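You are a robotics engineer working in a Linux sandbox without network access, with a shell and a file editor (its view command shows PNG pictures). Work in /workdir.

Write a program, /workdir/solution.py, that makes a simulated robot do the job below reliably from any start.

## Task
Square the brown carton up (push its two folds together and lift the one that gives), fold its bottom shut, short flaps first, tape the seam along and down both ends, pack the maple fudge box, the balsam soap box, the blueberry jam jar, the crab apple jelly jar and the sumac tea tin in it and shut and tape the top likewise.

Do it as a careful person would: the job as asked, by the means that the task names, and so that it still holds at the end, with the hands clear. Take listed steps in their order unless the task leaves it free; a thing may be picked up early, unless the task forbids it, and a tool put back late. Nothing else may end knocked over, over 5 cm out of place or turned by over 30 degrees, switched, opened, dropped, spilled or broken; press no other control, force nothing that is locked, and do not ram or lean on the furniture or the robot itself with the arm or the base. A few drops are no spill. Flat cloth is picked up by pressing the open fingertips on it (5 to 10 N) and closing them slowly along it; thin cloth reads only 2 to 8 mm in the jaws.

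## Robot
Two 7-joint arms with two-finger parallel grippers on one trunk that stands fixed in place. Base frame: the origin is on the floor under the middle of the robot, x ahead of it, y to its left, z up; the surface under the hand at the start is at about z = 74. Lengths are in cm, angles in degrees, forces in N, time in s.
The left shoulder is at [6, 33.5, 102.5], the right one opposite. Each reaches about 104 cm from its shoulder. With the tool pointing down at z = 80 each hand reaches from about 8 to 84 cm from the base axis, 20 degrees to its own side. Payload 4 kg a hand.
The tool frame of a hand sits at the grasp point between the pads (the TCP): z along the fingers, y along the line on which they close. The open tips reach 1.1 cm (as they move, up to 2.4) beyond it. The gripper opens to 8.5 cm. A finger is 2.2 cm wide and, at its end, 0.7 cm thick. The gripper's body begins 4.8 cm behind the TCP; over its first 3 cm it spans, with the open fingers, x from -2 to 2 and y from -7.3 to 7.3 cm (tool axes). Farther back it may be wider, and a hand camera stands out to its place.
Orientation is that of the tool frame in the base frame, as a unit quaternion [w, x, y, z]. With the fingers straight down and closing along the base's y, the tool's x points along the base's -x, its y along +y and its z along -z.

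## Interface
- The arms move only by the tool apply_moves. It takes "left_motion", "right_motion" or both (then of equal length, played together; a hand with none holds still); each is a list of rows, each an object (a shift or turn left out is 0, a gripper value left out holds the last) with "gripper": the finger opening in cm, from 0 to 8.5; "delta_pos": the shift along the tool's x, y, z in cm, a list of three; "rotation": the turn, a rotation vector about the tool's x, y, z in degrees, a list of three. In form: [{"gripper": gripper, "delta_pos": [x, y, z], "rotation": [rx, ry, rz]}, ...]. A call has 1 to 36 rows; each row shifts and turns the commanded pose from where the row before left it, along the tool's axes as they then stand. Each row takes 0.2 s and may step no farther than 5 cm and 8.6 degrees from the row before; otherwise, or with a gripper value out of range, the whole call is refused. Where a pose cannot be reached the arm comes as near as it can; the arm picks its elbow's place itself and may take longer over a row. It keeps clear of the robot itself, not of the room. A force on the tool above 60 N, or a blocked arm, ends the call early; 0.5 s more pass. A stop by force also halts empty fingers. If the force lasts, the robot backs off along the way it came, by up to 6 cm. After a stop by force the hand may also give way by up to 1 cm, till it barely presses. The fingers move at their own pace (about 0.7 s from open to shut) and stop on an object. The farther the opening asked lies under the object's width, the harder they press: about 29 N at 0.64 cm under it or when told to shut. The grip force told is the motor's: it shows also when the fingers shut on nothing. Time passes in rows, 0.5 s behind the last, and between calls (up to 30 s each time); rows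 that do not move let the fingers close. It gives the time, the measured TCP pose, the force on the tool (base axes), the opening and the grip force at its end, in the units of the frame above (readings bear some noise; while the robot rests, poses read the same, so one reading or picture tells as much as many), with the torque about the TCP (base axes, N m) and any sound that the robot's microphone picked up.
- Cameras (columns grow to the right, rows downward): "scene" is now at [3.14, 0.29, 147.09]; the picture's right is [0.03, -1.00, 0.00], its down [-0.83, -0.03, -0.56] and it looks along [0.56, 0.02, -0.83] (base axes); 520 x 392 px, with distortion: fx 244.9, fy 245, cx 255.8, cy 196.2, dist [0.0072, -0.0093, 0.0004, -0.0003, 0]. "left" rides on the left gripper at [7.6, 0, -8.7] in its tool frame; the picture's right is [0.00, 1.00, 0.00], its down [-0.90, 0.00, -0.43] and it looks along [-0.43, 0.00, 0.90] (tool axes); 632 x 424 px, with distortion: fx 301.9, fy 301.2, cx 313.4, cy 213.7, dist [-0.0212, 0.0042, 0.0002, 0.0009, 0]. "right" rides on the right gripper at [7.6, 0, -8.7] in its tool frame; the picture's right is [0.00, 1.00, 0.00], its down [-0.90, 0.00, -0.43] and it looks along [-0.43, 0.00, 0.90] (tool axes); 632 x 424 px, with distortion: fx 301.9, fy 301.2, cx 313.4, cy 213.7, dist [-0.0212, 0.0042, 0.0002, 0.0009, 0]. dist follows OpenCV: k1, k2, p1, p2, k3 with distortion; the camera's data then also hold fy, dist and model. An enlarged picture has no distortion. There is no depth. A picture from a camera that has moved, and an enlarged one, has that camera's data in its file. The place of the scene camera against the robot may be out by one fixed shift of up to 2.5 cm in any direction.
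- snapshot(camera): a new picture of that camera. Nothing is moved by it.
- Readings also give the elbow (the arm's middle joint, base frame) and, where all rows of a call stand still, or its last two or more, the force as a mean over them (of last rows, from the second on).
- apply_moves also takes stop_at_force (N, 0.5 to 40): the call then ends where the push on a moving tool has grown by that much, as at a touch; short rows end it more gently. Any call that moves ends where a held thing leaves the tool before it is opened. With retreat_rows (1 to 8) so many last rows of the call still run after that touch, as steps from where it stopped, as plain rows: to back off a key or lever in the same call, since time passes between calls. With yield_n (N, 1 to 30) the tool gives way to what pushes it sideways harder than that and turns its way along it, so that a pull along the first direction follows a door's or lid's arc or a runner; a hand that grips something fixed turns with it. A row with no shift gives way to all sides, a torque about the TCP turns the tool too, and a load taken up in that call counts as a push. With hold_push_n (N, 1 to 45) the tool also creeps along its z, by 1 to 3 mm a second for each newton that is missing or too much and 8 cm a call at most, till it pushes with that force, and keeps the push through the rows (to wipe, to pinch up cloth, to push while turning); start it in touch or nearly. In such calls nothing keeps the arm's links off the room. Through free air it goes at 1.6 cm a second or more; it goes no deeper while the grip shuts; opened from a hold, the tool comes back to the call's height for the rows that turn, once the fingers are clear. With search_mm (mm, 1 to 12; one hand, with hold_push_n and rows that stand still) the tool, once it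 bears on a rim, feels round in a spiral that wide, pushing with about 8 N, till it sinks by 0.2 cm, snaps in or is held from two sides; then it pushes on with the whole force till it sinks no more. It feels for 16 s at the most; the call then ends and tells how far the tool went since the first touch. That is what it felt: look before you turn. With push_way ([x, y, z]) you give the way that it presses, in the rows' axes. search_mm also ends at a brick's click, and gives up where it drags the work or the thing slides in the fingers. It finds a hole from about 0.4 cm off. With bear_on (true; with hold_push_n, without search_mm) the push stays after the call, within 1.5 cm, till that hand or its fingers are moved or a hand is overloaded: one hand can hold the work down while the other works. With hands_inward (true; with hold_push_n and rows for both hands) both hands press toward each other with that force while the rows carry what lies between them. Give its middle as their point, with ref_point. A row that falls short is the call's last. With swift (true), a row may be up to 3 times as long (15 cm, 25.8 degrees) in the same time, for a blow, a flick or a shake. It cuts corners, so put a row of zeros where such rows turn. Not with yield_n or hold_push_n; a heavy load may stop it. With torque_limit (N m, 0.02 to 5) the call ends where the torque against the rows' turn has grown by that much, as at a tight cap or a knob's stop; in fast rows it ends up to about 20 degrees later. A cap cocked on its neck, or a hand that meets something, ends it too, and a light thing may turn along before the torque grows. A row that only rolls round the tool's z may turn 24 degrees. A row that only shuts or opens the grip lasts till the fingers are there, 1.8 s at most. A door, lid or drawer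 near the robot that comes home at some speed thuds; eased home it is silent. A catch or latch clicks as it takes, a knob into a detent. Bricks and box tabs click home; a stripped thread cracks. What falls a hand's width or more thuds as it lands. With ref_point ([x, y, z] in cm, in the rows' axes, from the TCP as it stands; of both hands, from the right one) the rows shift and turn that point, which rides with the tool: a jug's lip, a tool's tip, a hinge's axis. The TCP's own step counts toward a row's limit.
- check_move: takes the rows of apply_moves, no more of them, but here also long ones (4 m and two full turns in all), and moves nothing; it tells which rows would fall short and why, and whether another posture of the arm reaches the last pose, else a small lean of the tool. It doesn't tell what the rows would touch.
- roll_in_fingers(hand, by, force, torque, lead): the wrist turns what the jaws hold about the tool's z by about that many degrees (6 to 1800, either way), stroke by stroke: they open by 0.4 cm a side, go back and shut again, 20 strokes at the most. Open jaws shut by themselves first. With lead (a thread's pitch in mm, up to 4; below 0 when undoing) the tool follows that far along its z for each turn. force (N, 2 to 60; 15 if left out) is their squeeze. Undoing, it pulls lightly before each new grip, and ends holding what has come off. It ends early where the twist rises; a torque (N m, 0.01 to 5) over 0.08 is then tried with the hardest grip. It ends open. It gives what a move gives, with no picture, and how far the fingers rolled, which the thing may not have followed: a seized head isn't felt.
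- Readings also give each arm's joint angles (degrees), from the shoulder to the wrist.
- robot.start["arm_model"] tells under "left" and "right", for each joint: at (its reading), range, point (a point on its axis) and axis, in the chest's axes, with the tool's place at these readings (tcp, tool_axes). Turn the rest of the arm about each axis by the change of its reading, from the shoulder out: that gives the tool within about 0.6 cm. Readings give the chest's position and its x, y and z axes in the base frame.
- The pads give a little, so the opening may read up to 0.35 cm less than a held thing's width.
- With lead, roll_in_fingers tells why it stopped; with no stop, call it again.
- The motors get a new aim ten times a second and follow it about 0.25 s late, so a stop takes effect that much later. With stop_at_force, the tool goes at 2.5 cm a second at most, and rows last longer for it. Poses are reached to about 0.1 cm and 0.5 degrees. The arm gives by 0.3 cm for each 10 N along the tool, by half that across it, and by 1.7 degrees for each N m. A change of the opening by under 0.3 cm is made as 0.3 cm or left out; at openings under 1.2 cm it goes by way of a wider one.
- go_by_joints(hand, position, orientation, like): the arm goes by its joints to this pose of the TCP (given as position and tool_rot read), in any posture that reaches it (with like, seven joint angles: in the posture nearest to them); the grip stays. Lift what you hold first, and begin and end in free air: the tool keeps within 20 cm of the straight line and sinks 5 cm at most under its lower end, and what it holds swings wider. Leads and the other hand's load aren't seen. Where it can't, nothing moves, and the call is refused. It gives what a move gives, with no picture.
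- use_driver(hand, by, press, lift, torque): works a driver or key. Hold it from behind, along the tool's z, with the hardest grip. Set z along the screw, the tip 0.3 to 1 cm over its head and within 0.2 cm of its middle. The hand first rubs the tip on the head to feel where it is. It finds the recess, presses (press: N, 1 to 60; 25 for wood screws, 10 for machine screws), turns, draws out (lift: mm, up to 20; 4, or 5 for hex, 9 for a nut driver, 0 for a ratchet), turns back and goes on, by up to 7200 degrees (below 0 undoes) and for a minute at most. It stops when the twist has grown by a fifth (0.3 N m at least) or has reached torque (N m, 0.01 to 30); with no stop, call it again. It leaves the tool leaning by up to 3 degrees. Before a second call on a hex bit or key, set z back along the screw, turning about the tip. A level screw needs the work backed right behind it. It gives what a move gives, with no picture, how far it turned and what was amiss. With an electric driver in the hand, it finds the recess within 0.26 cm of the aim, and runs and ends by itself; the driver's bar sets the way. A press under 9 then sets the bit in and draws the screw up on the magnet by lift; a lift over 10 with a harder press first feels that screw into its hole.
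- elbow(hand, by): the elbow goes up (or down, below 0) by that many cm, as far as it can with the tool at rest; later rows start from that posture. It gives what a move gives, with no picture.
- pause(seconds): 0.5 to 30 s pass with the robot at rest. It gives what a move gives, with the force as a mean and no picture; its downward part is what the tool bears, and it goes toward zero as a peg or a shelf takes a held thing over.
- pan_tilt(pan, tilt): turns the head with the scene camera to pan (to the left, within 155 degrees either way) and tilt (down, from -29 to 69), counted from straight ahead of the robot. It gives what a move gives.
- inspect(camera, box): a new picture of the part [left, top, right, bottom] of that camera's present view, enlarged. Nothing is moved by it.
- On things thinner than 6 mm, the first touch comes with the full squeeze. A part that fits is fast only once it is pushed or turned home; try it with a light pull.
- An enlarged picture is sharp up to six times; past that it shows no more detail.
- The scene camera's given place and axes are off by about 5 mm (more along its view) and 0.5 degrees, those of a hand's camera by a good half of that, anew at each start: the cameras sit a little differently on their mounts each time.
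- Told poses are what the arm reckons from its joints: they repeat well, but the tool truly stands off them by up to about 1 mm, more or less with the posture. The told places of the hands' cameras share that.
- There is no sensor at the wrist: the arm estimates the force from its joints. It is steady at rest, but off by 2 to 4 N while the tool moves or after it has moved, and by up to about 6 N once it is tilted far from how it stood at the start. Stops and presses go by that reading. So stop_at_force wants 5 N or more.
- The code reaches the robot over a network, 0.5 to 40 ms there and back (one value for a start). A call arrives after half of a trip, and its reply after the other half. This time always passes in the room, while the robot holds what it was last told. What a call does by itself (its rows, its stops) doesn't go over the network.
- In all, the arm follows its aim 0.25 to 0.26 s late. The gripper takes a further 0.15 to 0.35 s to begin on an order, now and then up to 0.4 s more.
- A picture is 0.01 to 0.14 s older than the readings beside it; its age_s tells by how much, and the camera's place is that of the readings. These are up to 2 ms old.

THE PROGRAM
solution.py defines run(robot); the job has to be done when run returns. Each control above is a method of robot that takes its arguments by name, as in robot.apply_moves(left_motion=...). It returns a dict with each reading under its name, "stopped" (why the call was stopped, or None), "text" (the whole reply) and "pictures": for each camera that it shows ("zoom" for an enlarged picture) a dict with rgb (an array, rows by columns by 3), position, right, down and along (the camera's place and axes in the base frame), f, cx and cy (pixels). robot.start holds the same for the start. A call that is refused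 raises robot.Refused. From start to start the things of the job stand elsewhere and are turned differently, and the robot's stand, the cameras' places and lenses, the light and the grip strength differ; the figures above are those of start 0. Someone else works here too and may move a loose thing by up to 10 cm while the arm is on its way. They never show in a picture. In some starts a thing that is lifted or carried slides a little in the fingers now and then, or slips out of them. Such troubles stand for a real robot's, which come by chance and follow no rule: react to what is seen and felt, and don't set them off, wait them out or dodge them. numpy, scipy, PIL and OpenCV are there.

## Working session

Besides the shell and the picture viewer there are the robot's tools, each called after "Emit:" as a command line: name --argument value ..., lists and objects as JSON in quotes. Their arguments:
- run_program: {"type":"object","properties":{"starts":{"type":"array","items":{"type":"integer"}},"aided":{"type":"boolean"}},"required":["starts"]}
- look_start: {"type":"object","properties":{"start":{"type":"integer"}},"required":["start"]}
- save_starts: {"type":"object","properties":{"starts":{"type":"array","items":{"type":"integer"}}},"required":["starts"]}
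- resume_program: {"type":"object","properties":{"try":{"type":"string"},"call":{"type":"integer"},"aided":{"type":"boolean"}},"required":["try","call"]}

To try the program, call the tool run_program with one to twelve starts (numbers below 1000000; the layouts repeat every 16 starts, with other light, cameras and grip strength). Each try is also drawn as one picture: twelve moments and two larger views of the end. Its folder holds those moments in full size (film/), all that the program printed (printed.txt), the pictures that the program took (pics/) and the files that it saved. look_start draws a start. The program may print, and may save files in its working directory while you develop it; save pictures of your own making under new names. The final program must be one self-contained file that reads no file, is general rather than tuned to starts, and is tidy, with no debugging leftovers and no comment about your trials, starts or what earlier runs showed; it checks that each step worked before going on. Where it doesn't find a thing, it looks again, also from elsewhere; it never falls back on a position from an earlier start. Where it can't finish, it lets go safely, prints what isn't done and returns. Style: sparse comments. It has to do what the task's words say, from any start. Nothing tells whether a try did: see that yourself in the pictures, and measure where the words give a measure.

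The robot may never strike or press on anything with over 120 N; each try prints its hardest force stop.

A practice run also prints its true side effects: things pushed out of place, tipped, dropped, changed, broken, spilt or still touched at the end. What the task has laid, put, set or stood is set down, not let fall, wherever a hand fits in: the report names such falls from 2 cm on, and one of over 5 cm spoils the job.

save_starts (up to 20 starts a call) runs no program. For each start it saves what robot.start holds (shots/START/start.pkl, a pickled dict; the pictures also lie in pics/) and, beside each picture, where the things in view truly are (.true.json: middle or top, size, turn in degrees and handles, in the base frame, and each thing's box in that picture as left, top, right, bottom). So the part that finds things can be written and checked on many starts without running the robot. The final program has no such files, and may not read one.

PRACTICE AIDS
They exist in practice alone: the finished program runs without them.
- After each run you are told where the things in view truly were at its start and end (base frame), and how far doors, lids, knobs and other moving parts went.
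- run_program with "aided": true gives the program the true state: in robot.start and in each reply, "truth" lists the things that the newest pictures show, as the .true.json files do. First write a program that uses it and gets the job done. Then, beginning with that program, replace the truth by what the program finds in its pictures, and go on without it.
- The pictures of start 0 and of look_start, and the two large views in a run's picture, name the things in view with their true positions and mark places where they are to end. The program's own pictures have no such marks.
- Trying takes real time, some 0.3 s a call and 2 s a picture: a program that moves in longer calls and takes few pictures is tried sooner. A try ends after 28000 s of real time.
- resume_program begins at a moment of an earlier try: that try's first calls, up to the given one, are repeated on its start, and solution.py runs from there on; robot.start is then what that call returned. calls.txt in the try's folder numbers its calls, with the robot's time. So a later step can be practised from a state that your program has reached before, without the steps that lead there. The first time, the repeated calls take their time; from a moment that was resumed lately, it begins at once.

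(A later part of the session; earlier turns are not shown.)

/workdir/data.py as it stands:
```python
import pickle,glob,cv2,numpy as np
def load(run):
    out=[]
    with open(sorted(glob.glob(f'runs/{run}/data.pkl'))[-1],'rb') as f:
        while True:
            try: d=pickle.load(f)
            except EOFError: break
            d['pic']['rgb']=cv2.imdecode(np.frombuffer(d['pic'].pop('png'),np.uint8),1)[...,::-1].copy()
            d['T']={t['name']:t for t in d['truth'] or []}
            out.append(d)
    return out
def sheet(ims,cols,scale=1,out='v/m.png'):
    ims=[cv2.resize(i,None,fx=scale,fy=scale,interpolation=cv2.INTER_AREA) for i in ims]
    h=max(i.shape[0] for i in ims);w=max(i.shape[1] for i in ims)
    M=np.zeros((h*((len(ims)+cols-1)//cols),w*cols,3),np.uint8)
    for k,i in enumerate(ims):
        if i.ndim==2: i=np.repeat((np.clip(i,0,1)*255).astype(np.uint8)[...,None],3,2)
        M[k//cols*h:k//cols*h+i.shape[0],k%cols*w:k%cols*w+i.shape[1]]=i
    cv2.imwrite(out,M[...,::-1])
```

Emit:
run_program --starts '[131,132,133,134,135,136,138,139,141,143,144,145]'

```text
start 131: the program ran to its end; ended at 939 s after 398 calls; force stops 0; side effects: none; picture: runs/093_start131/film.png
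truly, at the start (base frame, cm): brown carton middle [42.2, -8.8, 74.2], turned -82.0 degrees; maple fudge box middle [35.2, 29.4, 75.7], turned -59.0 degrees; brown carton inside top [37.8, -9.4, 82.8], turned -82.0 degrees; balsam soap box middle [60.0, 11.5, 75.4], turned -168.0 degrees; blueberry jam jar middle [24.1, 19.0, 77.0], turned -79.0 degrees; crab apple jelly jar middle [47.2, 17.9, 77.0], turned 51.0 degrees; sumac tea tin middle [34.3, 16.7, 77.1], turned -160.0 degrees; brown carton left wall middle [41.8, -5.3, 74.9], turned to 2.0 degrees (shut 90.0, open 0.0); brown carton left top flap middle [50.7, -4.1, 74.9], turned to 0.0 degrees (shut 90.0, open 0.0); brown carton front top flap middle [51.5, -7.5, 74.2], turned to 0.0 degrees (shut 90.0, open 0.0); brown carton back wall middle [44.5, -25.6, 75.2], turned to 178.0 degrees (shut 90.0, open 0.0); brown carton left bottom flap middle [32.9, -6.5, 74.9], turned to 0.0 degrees (shut 90.0, open 0.0); brown carton front bottom flap middle [32.9, -10.0, 74.2], turned to 0.0 degrees (shut 90.0, open 0.0); brown carton back top flap middle [53.8, -24.4, 75.2], turned to 0.0 degrees (shut 90.0, open 0.0); brown carton back bottom flap middle [35.2, -26.9, 75.2], turned to 0.0 degrees (shut 90.0, open 0.0); carton leaflet middle [80.1, -13.8, 87.3], turned -94.0 degrees
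truly, at the end (base frame, cm): brown carton middle [43.6, -0.3, 79.2], turned 22.0 degrees; maple fudge box middle [40.3, -11.0, 76.5], turned 22.0 degrees; balsam soap box middle [54.2, -5.5, 76.1], turned -158.0 degrees; blueberry jam jar middle [48.2, -8.1, 77.4], turned -118.0 degrees; crab apple jelly jar middle [48.3, -13.8, 77.3], turned 73.0 degrees; sumac tea tin middle [44.2, -3.5, 77.4], turned -138.0 degrees; red tape gun middle [49.5, -51.2, 76.9], turned -7.0 degrees; brown carton left top flap middle [39.7, -11.0, 83.9], turned to 90.0 degrees (shut 90.0, open 0.0); brown carton left wall middle [35.7, -12.7, 79.2], turned to 87.7 degrees (shut 90.0, open 0.0); brown carton back top flap middle [49.0, -12.2, 84.3], turned to 90.1 degrees (shut 90.0, open 0.0); brown carton back wall middle [50.6, -16.2, 79.2], turned to 92.3 degrees (shut 90.0, open 0.0); brown carton left bottom flap middle [39.7, -11.0, 74.5], turned to 89.7 degrees (shut 90.0, open 0.0)
truly, parts that move: brown carton left wall turns from 90 (shut) to 0 (open) degrees: 2 at the start, 2 to 90.1 on the way, 87.7 at the end; brown carton left top flap turns from 90 (shut) to 0 (open) degrees: 0 at the start, 0 to 130 on the way, 90 at the end; brown carton front top flap turns from 90 (shut) to 0 (open) degrees: 0 at the start, -0.2 to 90.3 on the way, 90.2 at the end; brown carton back wall turns from 90 (shut) to 0 (open) degrees: 178 at the start, 89.9 to 178 on the way, 92.3 at the end; brown carton left bottom flap turns from 90 (shut) to 0 (open) degrees: 0 at the start, 0 to 135.9 on the way, 89.7 at the end; brown carton front bottom flap turns from 90 (shut) to 0 (open) degrees: 0 at the start, -2.9 to 90.3 on the way, 90 at the end; brown carton back top flap turns from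 90 (shut) to 0 (open) degrees: 0 at the start, -0.7 to 90.3 on the way, 90.1 at the end; brown carton back bottom flap turns from 90 (shut) to 0 (open) degrees: 0 at the start, 0 to 90.3 on the way, 90 at the end
The carton is packed and taped.

start 132: the program ran to its end; ended at 1104 s after 474 calls; force stops 0; side effects: none; picture: runs/093_start132/film.png
truly, at the start (base frame, cm): brown carton middle [38.1, -19.8, 74.2], turned -96.0 degrees; maple fudge box middle [46.0, 13.7, 75.7], turned -22.0 degrees; brown carton inside top [33.7, -19.3, 82.8], turned -96.0 degrees; balsam soap box middle [57.5, 1.7, 75.4], turned -158.0 degrees; blueberry jam jar middle [35.3, 0.0, 77.0], turned 162.0 degrees; crab apple jelly jar middle [34.8, 19.5, 77.0], turned -158.0 degrees; sumac tea tin middle [43.9, -0.2, 77.1], turned -43.0 degrees; brown carton back top flap middle [45.8, -37.6, 75.2], turned to 0.0 degrees (shut 90.0, open 0.0); brown carton back wall middle [36.5, -36.7, 75.2], turned to 178.0 degrees (shut 90.0, open 0.0); brown carton front top flap middle [47.5, -20.7, 74.2], turned to 0.0 degrees (shut 90.0, open 0.0); brown carton left top flap middle [47.4, -17.2, 74.9], turned to 0.0 degrees (shut 90.0, open 0.0); brown carton left wall middle [38.5, -16.3, 74.9], turned to 2.0 degrees (shut 90.0, open 0.0); brown carton back bottom flap middle [27.1, -35.8, 75.2], turned to 0.0 degrees (shut 90.0, open 0.0); brown carton front bottom flap middle [28.8, -18.9, 74.2], turned to 0.0 degrees (shut 90.0, open 0.0); brown carton left bottom flap middle [29.5, -15.4, 74.9], turned to 0.0 degrees (shut 90.0, open 0.0); red tape gun middle [47.8, -60.0, 76.9], turned 13.0 degrees
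truly, at the end (base frame, cm): brown carton middle [43.7, -0.1, 79.2], turned 22.0 degrees; maple fudge box middle [40.6, -10.7, 76.5], turned 22.0 degrees; balsam soap box middle [54.3, -5.3, 76.1], turned -158.0 degrees; blueberry jam jar middle [48.1, -7.7, 77.3], turned -176.0 degrees; crab apple jelly jar middle [48.4, -13.3, 77.3], turned -136.0 degrees; sumac tea tin middle [44.4, -3.3, 77.4], turned 68.0 degrees; red tape gun middle [47.8, -59.8, 76.9], turned 13.0 degrees; brown carton left top flap middle [39.8, -10.8, 83.9], turned to 89.9 degrees (shut 90.0, open 0.0); brown carton left wall middle [35.9, -12.6, 79.2], turned to 87.7 degrees (shut 90.0, open 0.0); brown carton back top flap middle [49.1, -12.0, 84.3], turned to 90.1 degrees (shut 90.0, open 0.0); brown carton back wall middle [50.7, -16.0, 79.2], turned to 92.3 degrees (shut 90.0, open 0.0); brown carton left bottom flap middle [39.8, -10.8, 74.5], turned to 89.7 degrees (shut 90.0, open 0.0)
truly, parts that move: brown carton back top flap turns from 90 (shut) to 0 (open) degrees: 0 at the start, -0.2 to 90.3 on the way, 90.1 at the end; brown carton back wall turns from 90 (shut) to 0 (open) degrees: 178 at the start, 87.4 to 178 on the way, 92.3 at the end; brown carton front top flap turns from 90 (shut) to 0 (open) degrees: 0 at the start, -0.6 to 90.3 on the way, 90.2 at the end; brown carton left top flap turns from 90 (shut) to 0 (open) degrees: 0 at the start, 0 to 130.6 on the way, 89.9 at the end; brown carton left wall turns from 90 (shut) to 0 (open) degrees: 2 at the start, 2 to 92.6 on the way, 87.7 at the end; brown carton back bottom flap turns from 90 (shut) to 0 (open) degrees: 0 at the start, 0 to 90.3 on the way, 90 at the end; brown carton front bottom flap turns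 from 90 (shut) to 0 (open) degrees: 0 at the start, -2.9 to 90.3 on the way, 90 at the end; brown carton left bottom flap turns from 90 (shut) to 0 (open) degrees: 0 at the start, 0 to 135.8 on the way, 89.7 at the end
Once more: the tape gun slipped out.
Once more: the tape gun slipped out.
The carton is packed and taped.

start 133: the program ran to its end; ended at 937 s after 405 calls; force stops 0; side effects: none; picture: runs/093_start133/film.png
truly, at the start (base frame, cm): brown carton middle [41.7, -10.0, 74.2], turned -83.0 degrees; maple fudge box middle [57.3, 29.1, 75.7], turned 145.0 degrees; brown carton inside top [37.3, -10.5, 82.8], turned -83.0 degrees; balsam soap box middle [64.9, -1.4, 75.4], turned -159.0 degrees; blueberry jam jar middle [41.0, 12.5, 77.0], turned 54.0 degrees; crab apple jelly jar middle [36.1, 25.8, 77.0], turned -113.0 degrees; sumac tea tin middle [57.5, 17.0, 77.1], turned -21.0 degrees; brown carton back wall middle [43.7, -26.9, 75.2], turned to 178.0 degrees (shut 90.0, open 0.0); brown carton left wall middle [41.3, -6.5, 74.9], turned to 2.0 degrees (shut 90.0, open 0.0); brown carton back top flap middle [53.0, -25.8, 75.2], turned to 0.0 degrees (shut 90.0, open 0.0); brown carton front top flap middle [51.1, -8.9, 74.2], turned to 0.0 degrees (shut 90.0, open 0.0); brown carton back bottom flap middle [34.4, -27.9, 75.2], turned to 0.0 degrees (shut 90.0, open 0.0); brown carton left top flap middle [50.3, -5.5, 74.9], turned to 0.0 degrees (shut 90.0, open 0.0); brown carton front bottom flap middle [32.4, -11.1, 74.2], turned to 0.0 degrees (shut 90.0, open 0.0); brown carton left bottom flap middle [32.4, -7.5, 74.9], turned to 0.0 degrees (shut 90.0, open 0.0)
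truly, at the end (base frame, cm): brown carton middle [45.7, -1.9, 79.2], turned 19.0 degrees; maple fudge box middle [42.0, -12.3, 76.5], turned -161.0 degrees; balsam soap box middle [55.9, -7.5, 76.1], turned -161.0 degrees; blueberry jam jar middle [49.7, -9.7, 77.3], turned 43.0 degrees; crab apple jelly jar middle [49.7, -15.6, 77.3], turned 116.0 degrees; sumac tea tin middle [46.1, -5.1, 77.4], turned 178.0 degrees; red tape gun middle [57.1, -48.2, 76.9], turned -11.0 degrees; brown carton left top flap middle [41.4, -12.4, 83.9], turned to 89.9 degrees (shut 90.0, open 0.0); brown carton left wall middle [37.3, -14.0, 79.2], turned to 87.7 degrees (shut 90.0, open 0.0); brown carton back top flap middle [50.6, -14.0, 84.3], turned to 90.1 degrees (shut 90.0, open 0.0); brown carton back wall middle [52.0, -18.0, 79.2], turned to 92.3 degrees (shut 90.0, open 0.0); brown carton left bottom flap middle [41.4, -12.4, 74.5], turned to 89.7 degrees (shut 90.0, open 0.0)
truly, parts that move: brown carton back wall turns from 90 (shut) to 0 (open) degrees: 178 at the start, 88.9 to 178 on the way, 92.3 at the end; brown carton left wall turns from 90 (shut) to 0 (open) degrees: 2 at the start, 2 to 91.1 on the way, 87.7 at the end; brown carton back top flap turns from 90 (shut) to 0 (open) degrees: 0 at the start, -0.4 to 90.3 on the way, 90.1 at the end; brown carton front top flap turns from 90 (shut) to 0 (open) degrees: 0 at the start, 0 to 90.3 on the way, 90.2 at the end; brown carton back bottom flap turns from 90 (shut) to 0 (open) degrees: 0 at the start, 0 to 90.3 on the way, 90 at the end; brown carton left top flap turns from 90 (shut) to 0 (open) degrees: 0 at the start, 0 to 130.5 on the way, 89.9 at the end; brown carton front bottom flap turns from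 90 (shut) to 0 (open) degrees: 0 at the start, -2.3 to 90.3 on the way, 90 at the end; brown carton left bottom flap turns from 90 (shut) to 0 (open) degrees: 0 at the start, 0 to 134.7 on the way, 89.7 at the end
The carton is packed and taped.

start 134: the program ran to its end; ended at 945 s after 393 calls; force stops 0; side effects: none; picture: runs/093_start134/film.png
truly, at the start (base frame, cm): brown carton middle [52.0, -3.5, 74.2], turned -109.0 degrees; maple fudge box middle [45.2, 27.0, 75.7], turned 107.0 degrees; brown carton inside top [47.8, -2.1, 82.8], turned -109.0 degrees; balsam soap box middle [57.8, 15.6, 75.4], turned 133.0 degrees; blueberry jam jar middle [47.3, 15.2, 77.0], turned 153.0 degrees; crab apple jelly jar middle [37.6, 32.0, 77.0], turned -179.0 degrees; sumac tea tin middle [58.0, 25.9, 77.1], turned 27.0 degrees; brown carton front bottom flap middle [43.1, -0.5, 74.2], turned to 0.0 degrees (shut 90.0, open 0.0); brown carton left bottom flap middle [44.6, 2.7, 74.9], turned to 0.0 degrees (shut 90.0, open 0.0); brown carton back bottom flap middle [37.7, -16.6, 75.2], turned to 0.0 degrees (shut 90.0, open 0.0); brown carton back wall middle [46.6, -19.6, 75.2], turned to 178.0 degrees (shut 90.0, open 0.0); brown carton left wall middle [53.2, -0.2, 74.9], turned to 2.0 degrees (shut 90.0, open 0.0); brown carton left top flap middle [61.7, -3.0, 74.9], turned to 0.0 degrees (shut 90.0, open 0.0); brown carton front top flap middle [60.9, -6.5, 74.2], turned to 0.0 degrees (shut 90.0, open 0.0); brown carton back top flap middle [55.5, -22.6, 75.2], turned to 0.0 degrees (shut 90.0, open 0.0)
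truly, at the end (base frame, cm): brown carton middle [43.5, -0.1, 79.2], turned 22.0 degrees; maple fudge box middle [40.7, -10.4, 76.5], turned 22.0 degrees; balsam soap box middle [54.3, -4.8, 76.1], turned -158.0 degrees; blueberry jam jar middle [48.0, -7.4, 77.4], turned 174.0 degrees; crab apple jelly jar middle [48.3, -13.2, 77.3], turned 173.0 degrees; sumac tea tin middle [44.2, -3.2, 77.4], turned 109.0 degrees; red tape gun middle [48.9, -51.1, 76.9], turned 5.0 degrees; brown carton left top flap middle [39.7, -10.8, 83.9], turned to 90.0 degrees (shut 90.0, open 0.0); brown carton left wall middle [35.8, -12.6, 79.2], turned to 87.7 degrees (shut 90.0, open 0.0); brown carton back top flap middle [49.0, -12.0, 84.3], turned to 90.1 degrees (shut 90.0, open 0.0); brown carton back wall middle [50.6, -16.0, 79.2], turned to 92.3 degrees (shut 90.0, open 0.0); brown carton left bottom flap middle [39.7, -10.8, 74.5], turned to 89.7 degrees (shut 90.0, open 0.0)
truly, parts that move: brown carton front bottom flap turns from 90 (shut) to 0 (open) degrees: 0 at the start, -2.4 to 90.3 on the way, 90 at the end; brown carton left bottom flap turns from 90 (shut) to 0 (open) degrees: 0 at the start, 0 to 134.1 on the way, 89.7 at the end; brown carton back bottom flap turns from 90 (shut) to 0 (open) degrees: 0 at the start, -0.1 to 90.3 on the way, 90 at the end; brown carton back wall turns from 90 (shut) to 0 (open) degrees: 178 at the start, 91 to 178 on the way, 92.3 at the end; brown carton left wall turns from 90 (shut) to 0 (open) degrees: 2 at the start, 2 to 89 on the way, 87.7 at the end; brown carton left top flap turns from 90 (shut) to 0 (open) degrees: 0 at the start, 0 to 130.5 on the way, 90 at the end; brown carton front top flap turns from 90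 (shut) to 0 (open) degrees: 0 at the start, 0 to 90.3 on the way, 90.2 at the end; brown carton back top flap turns from 90 (shut) to 0 (open) degrees: 0 at the start, -1.3 to 90.3 on the way, 90.1 at the end
The carton is packed and taped.

start 135: the program ran to its end; ended at 1118 s after 481 calls; force stops 0; side effects: none; picture: runs/093_start135/film.png
truly, at the start (base frame, cm): brown carton middle [42.0, -9.5, 74.2], turned -90.0 degrees; maple fudge box middle [49.1, 7.8, 75.7], turned -24.0 degrees; brown carton inside top [37.5, -9.5, 82.8], turned -90.0 degrees; balsam soap box middle [48.7, 28.8, 75.4], turned -76.0 degrees; blueberry jam jar middle [61.5, 16.0, 77.0], turned -51.0 degrees; crab apple jelly jar middle [28.8, 28.1, 77.0], turned 13.0 degrees; sumac tea tin middle [28.4, 7.9, 77.1], turned -94.0 degrees; brown carton left wall middle [42.0, -6.0, 74.9], turned to 2.0 degrees (shut 90.0, open 0.0); brown carton back wall middle [42.0, -26.5, 75.2], turned to 178.0 degrees (shut 90.0, open 0.0); brown carton left top flap middle [51.0, -6.0, 74.9], turned to 0.0 degrees (shut 90.0, open 0.0); brown carton front top flap middle [51.4, -9.5, 74.2], turned to 0.0 degrees (shut 90.0, open 0.0); brown carton back top flap middle [51.4, -26.5, 75.2], turned to 0.0 degrees (shut 90.0, open 0.0); brown carton left bottom flap middle [33.0, -6.0, 74.9], turned to 0.0 degrees (shut 90.0, open 0.0); brown carton front bottom flap middle [32.6, -9.5, 74.2], turned to 0.0 degrees (shut 90.0, open 0.0); brown carton back bottom flap middle [32.6, -26.5, 75.2], turned to 0.0 degrees (shut 90.0, open 0.0)
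truly, at the end (base frame, cm): brown carton middle [43.6, -0.1, 79.2], turned 22.0 degrees; maple fudge box middle [40.6, -10.6, 76.5], turned 22.0 degrees; balsam soap box middle [54.3, -5.2, 76.1], turned -158.0 degrees; blueberry jam jar middle [48.1, -7.7, 77.3], turned -29.0 degrees; crab apple jelly jar middle [48.2, -13.4, 77.3], turned -148.0 degrees; sumac tea tin middle [44.2, -3.6, 77.4], turned -41.0 degrees; red tape gun middle [44.4, -52.1, 76.9], turned 4.0 degrees; brown carton left top flap middle [39.8, -10.9, 83.9], turned to 89.9 degrees (shut 90.0, open 0.0); brown carton left wall middle [35.9, -12.7, 79.2], turned to 87.7 degrees (shut 90.0, open 0.0); brown carton back top flap middle [49.1, -12.0, 84.3], turned to 90.1 degrees (shut 90.0, open 0.0); brown carton back wall middle [50.7, -16.0, 79.2], turned to 92.3 degrees (shut 90.0, open 0.0); brown carton left bottom flap middle [39.8, -10.9, 74.5], turned to 89.7 degrees (shut 90.0, open 0.0)
truly, parts that move: brown carton left wall turns from 90 (shut) to 0 (open) degrees: 2 at the start, 2 to 91.9 on the way, 87.7 at the end; brown carton back wall turns from 90 (shut) to 0 (open) degrees: 178 at the start, 88.1 to 178 on the way, 92.3 at the end; brown carton left top flap turns from 90 (shut) to 0 (open) degrees: 0 at the start, 0 to 130 on the way, 89.9 at the end; brown carton front top flap turns from 90 (shut) to 0 (open) degrees: 0 at the start, -0.6 to 90.3 on the way, 90.2 at the end; brown carton back top flap turns from 90 (shut) to 0 (open) degrees: 0 at the start, -0.5 to 90.3 on the way, 90.1 at the end; brown carton left bottom flap turns from 90 (shut) to 0 (open) degrees: 0 at the start, 0 to 134.4 on the way, 89.7 at the end; brown carton front bottom flap turns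 from 90 (shut) to 0 (open) degrees: 0 at the start, -3.4 to 90.3 on the way, 90 at the end; brown carton back bottom flap turns from 90 (shut) to 0 (open) degrees: 0 at the start, -0.4 to 90.3 on the way, 90 at the end
Once more: the tape gun slipped out.
The carton is packed and taped.

start 136: the program ran to its end; ended at 1153 s after 505 calls; force stops 0; side effects: none; picture: runs/093_start136/film.png
truly, at the start (base frame, cm): brown carton middle [34.2, -12.2, 74.2], turned -80.0 degrees; maple fudge box middle [51.1, 15.9, 75.7], turned -129.0 degrees; brown carton inside top [29.8, -13.0, 82.8], turned -80.0 degrees; balsam soap box middle [60.6, 2.6, 75.4], turned -82.0 degrees; blueberry jam jar middle [34.1, 8.7, 77.0], turned -43.0 degrees; crab apple jelly jar middle [24.6, 14.5, 77.0], turned 13.0 degrees; sumac tea tin middle [52.1, -1.5, 77.1], turned 65.0 degrees; brown carton back top flap middle [46.4, -27.3, 75.2], turned to 0.0 degrees (shut 90.0, open 0.0); brown carton back wall middle [37.2, -28.9, 75.2], turned to 178.0 degrees (shut 90.0, open 0.0); brown carton left top flap middle [42.4, -7.1, 74.9], turned to 0.0 degrees (shut 90.0, open 0.0); brown carton back bottom flap middle [27.9, -30.6, 75.2], turned to 0.0 degrees (shut 90.0, open 0.0); brown carton front top flap middle [43.4, -10.5, 74.2], turned to 0.0 degrees (shut 90.0, open 0.0); brown carton left wall middle [33.6, -8.7, 74.9], turned to 2.0 degrees (shut 90.0, open 0.0); carton leaflet middle [77.3, -35.6, 87.3], turned -96.0 degrees; brown carton front bottom flap middle [25.0, -13.8, 74.2], turned to 0.0 degrees (shut 90.0, open 0.0); brown carton left bottom flap middle [24.7, -10.3, 74.9], turned to 0.0 degrees (shut 90.0, open 0.0)
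truly, at the end (base frame, cm): brown carton middle [43.7, -0.2, 79.2], turned 23.0 degrees; maple fudge box middle [40.7, -10.7, 76.5], turned -158.0 degrees; balsam soap box middle [54.7, -5.2, 76.1], turned -157.0 degrees; blueberry jam jar middle [48.4, -7.7, 77.3], turned -23.0 degrees; crab apple jelly jar middle [48.5, -13.6, 77.3], turned -114.0 degrees; sumac tea tin middle [44.1, -3.6, 77.4], turned -93.0 degrees; red tape gun middle [36.9, -61.9, 76.9], turned 3.0 degrees; brown carton left top flap middle [40.0, -11.0, 83.9], turned to 89.9 degrees (shut 90.0, open 0.0); brown carton left wall middle [36.1, -12.8, 79.2], turned to 87.7 degrees (shut 90.0, open 0.0); brown carton back top flap middle [49.3, -12.0, 84.3], turned to 90.0 degrees (shut 90.0, open 0.0); brown carton back wall middle [50.9, -16.0, 79.2], turned to 92.3 degrees (shut 90.0, open 0.0); brown carton left bottom flap middle [40.0, -11.0, 74.5], turned to 89.7 degrees (shut 90.0, open 0.0)
truly, parts that move: brown carton back top flap turns from 90 (shut) to 0 (open) degrees: 0 at the start, -0.5 to 90.3 on the way, 90 at the end; brown carton back wall turns from 90 (shut) to 0 (open) degrees: 178 at the start, 89.2 to 178 on the way, 92.3 at the end; brown carton left top flap turns from 90 (shut) to 0 (open) degrees: 0 at the start, 0 to 130.3 on the way, 89.9 at the end; brown carton back bottom flap turns from 90 (shut) to 0 (open) degrees: 0 at the start, 0 to 90.3 on the way, 90 at the end; brown carton front top flap turns from 90 (shut) to 0 (open) degrees: 0 at the start, -0.1 to 90.3 on the way, 90.2 at the end; brown carton left wall turns from 90 (shut) to 0 (open) degrees: 2 at the start, 2 to 90.8 on the way, 87.7 at the end; brown carton front bottom flap turns from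 90 (shut) to 0 (open) degrees: 0 at the start, -3.4 to 90.3 on the way, 90 at the end; brown carton left bottom flap turns from 90 (shut) to 0 (open) degrees: 0 at the start, 0 to 135.7 on the way, 89.7 at the end
The carton is packed and taped.

start 138: the program ran to its end; ended at 1017 s after 433 calls; force stops 0; side effects: none; picture: runs/093_start138/film.png
truly, at the start (base frame, cm): brown carton middle [52.0, -19.5, 74.2], turned -90.0 degrees; maple fudge box middle [45.8, 15.6, 75.7], turned 119.0 degrees; brown carton inside top [47.5, -19.5, 82.8], turned -90.0 degrees; balsam soap box middle [62.2, 8.2, 75.4], turned -139.0 degrees; blueberry jam jar middle [40.0, -1.2, 77.0], turned -109.0 degrees; crab apple jelly jar middle [72.4, 4.5, 77.0], turned 136.0 degrees; sumac tea tin middle [52.9, -4.4, 77.1], turned -91.0 degrees; brown carton left bottom flap middle [43.0, -16.0, 74.9], turned to 0.0 degrees (shut 90.0, open 0.0); brown carton front bottom flap middle [42.6, -19.5, 74.2], turned to 0.0 degrees (shut 90.0, open 0.0); brown carton back bottom flap middle [42.6, -36.5, 75.2], turned to 0.0 degrees (shut 90.0, open 0.0); brown carton left wall middle [52.0, -16.0, 74.9], turned to 2.0 degrees (shut 90.0, open 0.0); brown carton back wall middle [52.0, -36.5, 75.2], turned to 178.0 degrees (shut 90.0, open 0.0); brown carton left top flap middle [61.0, -16.0, 74.9], turned to 0.0 degrees (shut 90.0, open 0.0); brown carton front top flap middle [61.4, -19.5, 74.2], turned to 0.0 degrees (shut 90.0, open 0.0); brown carton back top flap middle [61.4, -36.5, 75.2], turned to 0.0 degrees (shut 90.0, open 0.0)
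truly, at the end (base frame, cm): brown carton middle [45.4, -1.2, 79.2], turned 20.0 degrees; maple fudge box middle [41.9, -11.5, 76.5], turned -161.0 degrees; balsam soap box middle [55.7, -6.6, 76.1], turned -161.0 degrees; blueberry jam jar middle [49.3, -8.7, 77.3], turned -59.0 degrees; crab apple jelly jar middle [49.5, -14.5, 77.3], turned 129.0 degrees; sumac tea tin middle [46.2, -4.5, 77.4], turned -41.0 degrees; red tape gun middle [53.9, -62.4, 76.9], turned 6.0 degrees; brown carton left top flap middle [41.2, -11.8, 83.9], turned to 89.9 degrees (shut 90.0, open 0.0); brown carton left wall middle [37.2, -13.4, 79.2], turned to 87.7 degrees (shut 90.0, open 0.0); brown carton back top flap middle [50.5, -13.2, 84.3], turned to 90.1 degrees (shut 90.0, open 0.0); brown carton back wall middle [51.9, -17.3, 79.2], turned to 92.3 degrees (shut 90.0, open 0.0); brown carton left bottom flap middle [41.2, -11.8, 74.5], turned to 89.7 degrees (shut 90.0, open 0.0)
truly, parts that move: brown carton left bottom flap turns from 90 (shut) to 0 (open) degrees: 0 at the start, 0 to 133.3 on the way, 89.7 at the end; brown carton front bottom flap turns from 90 (shut) to 0 (open) degrees: 0 at the start, -2.6 to 90.3 on the way, 90 at the end; brown carton back bottom flap turns from 90 (shut) to 0 (open) degrees: 0 at the start, -0.2 to 90.3 on the way, 90 at the end; brown carton left wall turns from 90 (shut) to 0 (open) degrees: 2 at the start, 2 to 91.5 on the way, 87.7 at the end; brown carton back wall turns from 90 (shut) to 0 (open) degrees: 178 at the start, 88.5 to 178 on the way, 92.3 at the end; brown carton left top flap turns from 90 (shut) to 0 (open) degrees: 0 at the start, 0 to 130.6 on the way, 89.9 at the end; brown carton front top flap turns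 from 90 (shut) to 0 (open) degrees: 0 at the start, -0.1 to 90.3 on the way, 90.2 at the end; brown carton back top flap turns from 90 (shut) to 0 (open) degrees: 0 at the start, -0.4 to 90.3 on the way, 90.1 at the end
The carton is packed and taped.

start 139: the program ran to its end; ended at 942 s after 405 calls; force stops 0; side effects: none; picture: runs/093_start139/film.png
truly, at the start (base frame, cm): brown carton middle [45.2, -2.1, 74.2], turned -93.0 degrees; maple fudge box middle [44.1, 25.0, 75.7], turned -27.0 degrees; brown carton inside top [40.8, -1.8, 82.8], turned -93.0 degrees; balsam soap box middle [29.6, 29.2, 75.4], turned -100.0 degrees; blueberry jam jar middle [51.3, 36.3, 77.0], turned 178.0 degrees; crab apple jelly jar middle [38.2, 16.5, 77.0], turned -103.0 degrees; sumac tea tin middle [64.6, 20.2, 77.1], turned 143.0 degrees; brown carton back top flap middle [53.8, -19.5, 75.2], turned to 0.0 degrees (shut 90.0, open 0.0); brown carton back wall middle [44.5, -19.0, 75.2], turned to 178.0 degrees (shut 90.0, open 0.0); brown carton front top flap middle [54.6, -2.5, 74.2], turned to 0.0 degrees (shut 90.0, open 0.0); brown carton left top flap middle [54.4, 1.0, 74.9], turned to 0.0 degrees (shut 90.0, open 0.0); carton leaflet middle [77.6, -14.4, 87.3], turned -85.0 degrees; brown carton left wall middle [45.4, 1.5, 74.9], turned to 2.0 degrees (shut 90.0, open 0.0); brown carton back bottom flap middle [35.1, -18.6, 75.2], turned to 0.0 degrees (shut 90.0, open 0.0); brown carton front bottom flap middle [35.9, -1.6, 74.2], turned to 0.0 degrees (shut 90.0, open 0.0); brown carton left bottom flap middle [36.4, 1.9, 74.9], turned to 0.0 degrees (shut 90.0, open 0.0)
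truly, at the end (base frame, cm): brown carton middle [43.5, -0.3, 79.2], turned 22.0 degrees; maple fudge box middle [40.5, -10.8, 76.5], turned 22.0 degrees; balsam soap box middle [54.3, -5.2, 76.1], turned 22.0 degrees; blueberry jam jar middle [47.9, -7.7, 77.3], turned 140.0 degrees; crab apple jelly jar middle [48.3, -13.7, 77.3], turned 129.0 degrees; sumac tea tin middle [44.0, -3.4, 77.4], turned 165.0 degrees; red tape gun middle [46.9, -41.5, 76.9], turned 0.0 degrees; brown carton left top flap middle [39.7, -11.1, 83.9], turned to 89.9 degrees (shut 90.0, open 0.0); brown carton left wall middle [35.8, -12.8, 79.2], turned to 87.7 degrees (shut 90.0, open 0.0); brown carton back top flap middle [49.0, -12.2, 84.3], turned to 90.1 degrees (shut 90.0, open 0.0); brown carton back wall middle [50.6, -16.2, 79.2], turned to 92.3 degrees (shut 90.0, open 0.0); brown carton left bottom flap middle [39.7, -11.1, 74.5], turned to 89.7 degrees (shut 90.0, open 0.0)
truly, parts that move: brown carton back top flap turns from 90 (shut) to 0 (open) degrees: 0 at the start, -0.6 to 90.3 on the way, 90.1 at the end; brown carton back wall turns from 90 (shut) to 0 (open) degrees: 178 at the start, 89.1 to 178 on the way, 92.3 at the end; brown carton front top flap turns from 90 (shut) to 0 (open) degrees: 0 at the start, -0.6 to 90.3 on the way, 90.2 at the end; brown carton left top flap turns from 90 (shut) to 0 (open) degrees: 0 at the start, 0 to 130.5 on the way, 89.9 at the end; brown carton left wall turns from 90 (shut) to 0 (open) degrees: 2 at the start, 2 to 90.9 on the way, 87.7 at the end; brown carton back bottom flap turns from 90 (shut) to 0 (open) degrees: 0 at the start, -0.2 to 90.3 on the way, 90 at the end; brown carton front bottom flap turns from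 90 (shut) to 0 (open) degrees: 0 at the start, -2.6 to 90.3 on the way, 90 at the end; brown carton left bottom flap turns from 90 (shut) to 0 (open) degrees: 0 at the start, 0 to 134.2 on the way, 89.7 at the end
The carton is packed and taped.

start 141: the program ran to its end; ended at 969 s after 409 calls; force stops 0; side effects: none; picture: runs/093_start141/film.png
truly, at the start (base frame, cm): brown carton middle [39.1, -18.4, 74.2], turned -90.0 degrees; maple fudge box middle [44.9, 15.0, 75.7], turned 25.0 degrees; brown carton inside top [34.6, -18.4, 82.8], turned -90.0 degrees; balsam soap box middle [46.8, 1.2, 75.4], turned -1.0 degrees; blueberry jam jar middle [30.6, 13.7, 77.0], turned -13.0 degrees; crab apple jelly jar middle [33.2, 23.3, 77.0], turned 47.0 degrees; sumac tea tin middle [37.5, 4.4, 77.1], turned 153.0 degrees; brown carton left wall middle [39.1, -14.9, 74.9], turned to 2.0 degrees (shut 90.0, open 0.0); brown carton left top flap middle [48.1, -14.9, 74.9], turned to 0.0 degrees (shut 90.0, open 0.0); brown carton front top flap middle [48.5, -18.5, 74.2], turned to 0.0 degrees (shut 90.0, open 0.0); brown carton left bottom flap middle [30.1, -14.9, 74.9], turned to 0.0 degrees (shut 90.0, open 0.0); brown carton front bottom flap middle [29.7, -18.4, 74.2], turned to 0.0 degrees (shut 90.0, open 0.0); brown carton back wall middle [39.0, -35.4, 75.2], turned to 178.0 degrees (shut 90.0, open 0.0); brown carton back top flap middle [48.4, -35.5, 75.2], turned to 0.0 degrees (shut 90.0, open 0.0); brown carton back bottom flap middle [29.7, -35.4, 75.2], turned to 0.0 degrees (shut 90.0, open 0.0)
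truly, at the end (base frame, cm): brown carton middle [43.1, -0.5, 79.2], turned 22.0 degrees; maple fudge box middle [40.2, -11.0, 76.5], turned 22.0 degrees; balsam soap box middle [53.9, -5.5, 76.1], turned -158.0 degrees; blueberry jam jar middle [47.7, -8.2, 77.3], turned -21.0 degrees; crab apple jelly jar middle [47.9, -13.8, 77.3], turned -111.0 degrees; sumac tea tin middle [43.9, -3.9, 77.4], turned 175.0 degrees; red tape gun middle [40.5, -61.1, 76.9], turned -21.0 degrees; brown carton left top flap middle [39.3, -11.2, 83.9], turned to 90.0 degrees (shut 90.0, open 0.0); brown carton left wall middle [35.4, -13.0, 79.2], turned to 87.7 degrees (shut 90.0, open 0.0); brown carton back top flap middle [48.6, -12.3, 84.3], turned to 90.1 degrees (shut 90.0, open 0.0); brown carton back wall middle [50.2, -16.4, 79.2], turned to 92.3 degrees (shut 90.0, open 0.0); brown carton left bottom flap middle [39.3, -11.2, 74.5], turned to 89.7 degrees (shut 90.0, open 0.0)
truly, parts that move: brown carton left wall turns from 90 (shut) to 0 (open) degrees: 2 at the start, 2 to 90.4 on the way, 87.7 at the end; brown carton left top flap turns from 90 (shut) to 0 (open) degrees: 0 at the start, 0 to 130.5 on the way, 90 at the end; brown carton front top flap turns from 90 (shut) to 0 (open) degrees: 0 at the start, -0.3 to 90.3 on the way, 90.2 at the end; brown carton left bottom flap turns from 90 (shut) to 0 (open) degrees: 0 at the start, 0 to 135.3 on the way, 89.7 at the end; brown carton front bottom flap turns from 90 (shut) to 0 (open) degrees: 0 at the start, -2.5 to 90.3 on the way, 90 at the end; brown carton back wall turns from 90 (shut) to 0 (open) degrees: 178 at the start, 89.6 to 178 on the way, 92.3 at the end; brown carton back top flap turns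 from 90 (shut) to 0 (open) degrees: 0 at the start, -0.4 to 90.3 on the way, 90.1 at the end; brown carton back bottom flap turns from 90 (shut) to 0 (open) degrees: 0 at the start, -0.2 to 90.3 on the way, 90 at the end
The carton is packed and taped.

start 143: the program ran to its end; ended at 905 s after 386 calls; force stops 0; side effects: none; picture: runs/093_start143/film.png
truly, at the start (base frame, cm): brown carton middle [47.8, -1.2, 74.2], turned -71.0 degrees; maple fudge box middle [52.3, 31.6, 75.7], turned 12.0 degrees; brown carton inside top [43.6, -2.6, 82.8], turned -71.0 degrees; balsam soap box middle [40.5, 25.9, 75.4], turned -176.0 degrees; blueberry jam jar middle [52.8, 18.3, 77.0], turned -141.0 degrees; crab apple jelly jar middle [35.6, 35.8, 77.0], turned 20.0 degrees; sumac tea tin middle [67.1, 14.2, 77.1], turned -160.0 degrees; brown carton back bottom flap middle [44.5, -20.3, 75.2], turned to 0.0 degrees (shut 90.0, open 0.0); brown carton back wall middle [53.3, -17.2, 75.2], turned to 178.0 degrees (shut 90.0, open 0.0); brown carton front bottom flap middle [39.0, -4.2, 74.2], turned to 0.0 degrees (shut 90.0, open 0.0); brown carton left bottom flap middle [38.2, -0.7, 74.9], turned to 0.0 degrees (shut 90.0, open 0.0); brown carton left wall middle [46.7, 2.2, 74.9], turned to 2.0 degrees (shut 90.0, open 0.0); brown carton back top flap middle [62.2, -14.2, 75.2], turned to 0.0 degrees (shut 90.0, open 0.0); brown carton front top flap middle [56.7, 1.9, 74.2], turned to 0.0 degrees (shut 90.0, open 0.0); brown carton left top flap middle [55.2, 5.1, 74.9], turned to 0.0 degrees (shut 90.0, open 0.0)
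truly, at the end (base frame, cm): brown carton middle [44.1, -0.2, 79.2], turned 22.0 degrees; maple fudge box middle [41.0, -10.8, 76.5], turned 21.0 degrees; balsam soap box middle [54.9, -5.2, 76.1], turned 21.0 degrees; blueberry jam jar middle [48.5, -7.6, 77.3], turned -90.0 degrees; crab apple jelly jar middle [48.7, -13.6, 77.3], turned 12.0 degrees; sumac tea tin middle [44.8, -3.5, 77.4], turned -79.0 degrees; red tape gun middle [59.3, -46.7, 76.9], turned 23.0 degrees; brown carton left top flap middle [40.2, -10.9, 83.9], turned to 89.9 degrees (shut 90.0, open 0.0); brown carton left wall middle [36.3, -12.6, 79.2], turned to 87.7 degrees (shut 90.0, open 0.0); brown carton back top flap middle [49.5, -12.1, 84.3], turned to 90.1 degrees (shut 90.0, open 0.0); brown carton back wall middle [51.1, -16.1, 79.2], turned to 92.3 degrees (shut 90.0, open 0.0); brown carton left bottom flap middle [40.2, -10.9, 74.5], turned to 89.7 degrees (shut 90.0, open 0.0)
truly, parts that move: brown carton back bottom flap turns from 90 (shut) to 0 (open) degrees: 0 at the start, -0.3 to 90.3 on the way, 90 at the end; brown carton back wall turns from 90 (shut) to 0 (open) degrees: 178 at the start, 89.8 to 178 on the way, 92.3 at the end; brown carton front bottom flap turns from 90 (shut) to 0 (open) degrees: 0 at the start, -2.6 to 90.3 on the way, 90 at the end; brown carton left bottom flap turns from 90 (shut) to 0 (open) degrees: 0 at the start, 0 to 136.3 on the way, 89.7 at the end; brown carton left wall turns from 90 (shut) to 0 (open) degrees: 2 at the start, 2 to 90.2 on the way, 87.7 at the end; brown carton back top flap turns from 90 (shut) to 0 (open) degrees: 0 at the start, -0.4 to 90.3 on the way, 90.1 at the end; brown carton front top flap turns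 from 90 (shut) to 0 (open) degrees: 0 at the start, -1 to 90.3 on the way, 90.2 at the end; brown carton left top flap turns from 90 (shut) to 0 (open) degrees: 0 at the start, 0 to 130.6 on the way, 89.9 at the end
The carton is packed and taped.

start 144: the program ran to its end; ended at 1087 s after 460 calls; force stops 0; side effects: none; picture: runs/093_start144/film.png
truly, at the start (base frame, cm): brown carton middle [59.2, -20.5, 74.2], turned -68.0 degrees; maple fudge box middle [45.0, 24.1, 75.7], turned 29.0 degrees; brown carton inside top [55.1, -22.2, 82.8], turned -68.0 degrees; balsam soap box middle [66.3, 4.1, 75.4], turned 119.0 degrees; blueberry jam jar middle [51.6, 7.7, 77.0], turned -66.0 degrees; crab apple jelly jar middle [38.9, 12.8, 77.0], turned 104.0 degrees; sumac tea tin middle [40.7, 0.3, 77.1], turned -105.0 degrees; brown carton left bottom flap middle [49.6, -20.6, 74.9], turned to 0.0 degrees (shut 90.0, open 0.0); brown carton front bottom flap middle [50.5, -24.0, 74.2], turned to 0.0 degrees (shut 90.0, open 0.0); brown carton left wall middle [57.9, -17.2, 74.9], turned to 2.0 degrees (shut 90.0, open 0.0); brown carton back bottom flap middle [56.8, -39.8, 75.2], turned to 0.0 degrees (shut 90.0, open 0.0); brown carton back wall middle [65.5, -36.3, 75.2], turned to 178.0 degrees (shut 90.0, open 0.0); brown carton left top flap middle [66.3, -13.9, 74.9], turned to 0.0 degrees (shut 90.0, open 0.0); brown carton front top flap middle [67.9, -17.0, 74.2], turned to 0.0 degrees (shut 90.0, open 0.0); brown carton back top flap middle [74.3, -32.8, 75.2], turned to 0.0 degrees (shut 90.0, open 0.0); red tape gun middle [61.5, -58.7, 76.9], turned 22.0 degrees
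truly, at the end (base frame, cm): brown carton middle [44.9, -1.0, 79.2], turned 20.0 degrees; maple fudge box middle [41.6, -11.2, 76.5], turned 20.0 degrees; balsam soap box middle [55.4, -6.2, 76.1], turned 20.0 degrees; blueberry jam jar middle [49.1, -8.6, 77.3], turned 179.0 degrees; crab apple jelly jar middle [49.1, -14.1, 77.3], turned 122.0 degrees; sumac tea tin middle [45.5, -4.1, 77.4], turned -25.0 degrees; brown carton left top flap middle [40.8, -11.6, 83.9], turned to 89.9 degrees (shut 90.0, open 0.0); brown carton left wall middle [36.8, -13.3, 79.2], turned to 87.7 degrees (shut 90.0, open 0.0); brown carton back top flap middle [50.0, -13.0, 84.3], turned to 90.1 degrees (shut 90.0, open 0.0); brown carton back wall middle [51.5, -17.0, 79.2], turned to 92.3 degrees (shut 90.0, open 0.0); red tape gun middle [61.7, -59.0, 76.9], turned 22.0 degrees; brown carton left bottom flap middle [40.8, -11.6, 74.5], turned to 89.7 degrees (shut 90.0, open 0.0)
truly, parts that move: brown carton left bottom flap turns from 90 (shut) to 0 (open) degrees: 0 at the start, 0 to 133.9 on the way, 89.7 at the end; brown carton front bottom flap turns from 90 (shut) to 0 (open) degrees: 0 at the start, -2.9 to 90.3 on the way, 90 at the end; brown carton left wall turns from 90 (shut) to 0 (open) degrees: 2 at the start, 2 to 90.5 on the way, 87.7 at the end; brown carton back bottom flap turns from 90 (shut) to 0 (open) degrees: 0 at the start, -0.1 to 90.3 on the way, 90 at the end; brown carton back wall turns from 90 (shut) to 0 (open) degrees: 178 at the start, 89.5 to 178 on the way, 92.3 at the end; brown carton left top flap turns from 90 (shut) to 0 (open) degrees: 0 at the start, 0 to 130.2 on the way, 89.9 at the end; brown carton front top flap turns from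 90 (shut) to 0 (open) degrees: 0 at the start, -0.2 to 90.3 on the way, 90.2 at the end; brown carton back top flap turns from 90 (shut) to 0 (open) degrees: 0 at the start, -1 to 90.3 on the way, 90.1 at the end
The carton is packed and taped.

start 145: the program ran to its end; ended at 1064 s after 448 calls; force stops 0; side effects: none; picture: runs/093_start145/film.png
truly, at the start (base frame, cm): brown carton middle [37.0, -24.5, 74.2], turned -90.0 degrees; maple fudge box middle [46.1, -1.5, 75.7], turned -1.0 degrees; brown carton inside top [32.5, -24.5, 82.8], turned -90.0 degrees; balsam soap box middle [27.5, 14.9, 75.4], turned 148.0 degrees; blueberry jam jar middle [20.6, -5.4, 77.0], turned -84.0 degrees; crab apple jelly jar middle [31.6, -7.5, 77.0], turned 72.0 degrees; sumac tea tin middle [53.8, -10.6, 77.1], turned -91.0 degrees; brown carton back top flap middle [46.4, -41.5, 75.2], turned to 0.0 degrees (shut 90.0, open 0.0); brown carton back wall middle [37.0, -41.5, 75.2], turned to 178.0 degrees (shut 90.0, open 0.0); brown carton left top flap middle [46.0, -21.0, 74.9], turned to 0.0 degrees (shut 90.0, open 0.0); brown carton back bottom flap middle [27.6, -41.5, 75.2], turned to 0.0 degrees (shut 90.0, open 0.0); brown carton front top flap middle [46.4, -24.5, 74.2], turned to 0.0 degrees (shut 90.0, open 0.0); brown carton left wall middle [37.0, -21.0, 74.9], turned to 2.0 degrees (shut 90.0, open 0.0); red tape gun middle [38.8, -67.8, 76.9], turned 5.0 degrees; carton leaflet middle [77.9, -33.0, 87.3], turned -90.0 degrees; brown carton front bottom flap middle [27.6, -24.5, 74.2], turned to 0.0 degrees (shut 90.0, open 0.0)
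truly, at the end (base frame, cm): brown carton middle [42.9, 0.2, 79.2], turned 23.0 degrees; maple fudge box middle [40.5, -10.3, 76.5], turned 23.0 degrees; balsam soap box middle [53.6, -4.7, 76.1], turned 23.0 degrees; blueberry jam jar middle [47.8, -7.2, 77.3], turned -151.0 degrees; crab apple jelly jar middle [47.9, -12.9, 77.3], turned 65.0 degrees; sumac tea tin middle [43.7, -3.0, 77.4], turned 115.0 degrees; red tape gun middle [38.7, -67.6, 76.9], turned 6.0 degrees; brown carton left top flap middle [39.3, -10.6, 83.9], turned to 89.9 degrees (shut 90.0, open 0.0); brown carton left wall middle [35.4, -12.5, 79.2], turned to 87.7 degrees (shut 90.0, open 0.0); brown carton back top flap middle [48.6, -11.5, 84.3], turned to 90.1 degrees (shut 90.0, open 0.0); brown carton back wall middle [50.3, -15.5, 79.2], turned to 92.3 degrees (shut 90.0, open 0.0); brown carton left bottom flap middle [39.3, -10.6, 74.5], turned to 89.7 degrees (shut 90.0, open 0.0)
truly, parts that move: brown carton back top flap turns from 90 (shut) to 0 (open) degrees: 0 at the start, -0.6 to 90.3 on the way, 90.1 at the end; brown carton back wall turns from 90 (shut) to 0 (open) degrees: 178 at the start, 87.3 to 178 on the way, 92.3 at the end; brown carton left top flap turns from 90 (shut) to 0 (open) degrees: 0 at the start, 0 to 130.6 on the way, 89.9 at the end; brown carton back bottom flap turns from 90 (shut) to 0 (open) degrees: 0 at the start, -0.2 to 90.3 on the way, 90 at the end; brown carton front top flap turns from 90 (shut) to 0 (open) degrees: 0 at the start, -0.3 to 90.3 on the way, 90.2 at the end; brown carton left wall turns from 90 (shut) to 0 (open) degrees: 2 at the start, 2 to 92.7 on the way, 87.7 at the end; brown carton front bottom flap turns from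 90 (shut) to 0 (open) degrees: 0 at the start, -2.8 to 90.3 on the way, 90 at the end; brown carton left bottom flap turns from 90 (shut) to 0 (open) degrees: 0 at the start, 0 to 134.2 on the way, 89.7 at the end
Once more: the carton slipped from the hands.
The carton is packed and taped.
```

```bash
cd /workdir; cmp solution.py final_093.py; cat tp.py; python3 tp.py '093_*'
```

```text
"""tape pictures of final runs: tp.py RUNGLOB"""
import glob,sys,json,cv2,numpy as np
from data import sheet
ims=[]
for d in sorted(sum((glob.glob('runs/'+a) for a in sys.argv[1:]),[])):
    P=sorted(glob.glob(d+'/pics/*.png'))
    for a,b in zip(P,P[1:]):
        if a.endswith('zoom.png') and b.endswith('right.png'):
            j=json.load(open(b[:-4]+'.json'))
            if j['position'][1]>-15 and j['position'][0]>55:
                for f in (a,b):
                    im=cv2.imread(f)[...,::-1]
                    if f==b: im=im[60:360,166:466]
                    im=cv2.resize(im,(200,200),interpolation=cv2.INTER_AREA).copy()
                    cv2.putText(im,d[-3:].strip('t')+' '+f.split('/')[-1][:3],(2,12),0,0.45,(255,255,0),1); ims.append(im)
sheet(ims,8)
```

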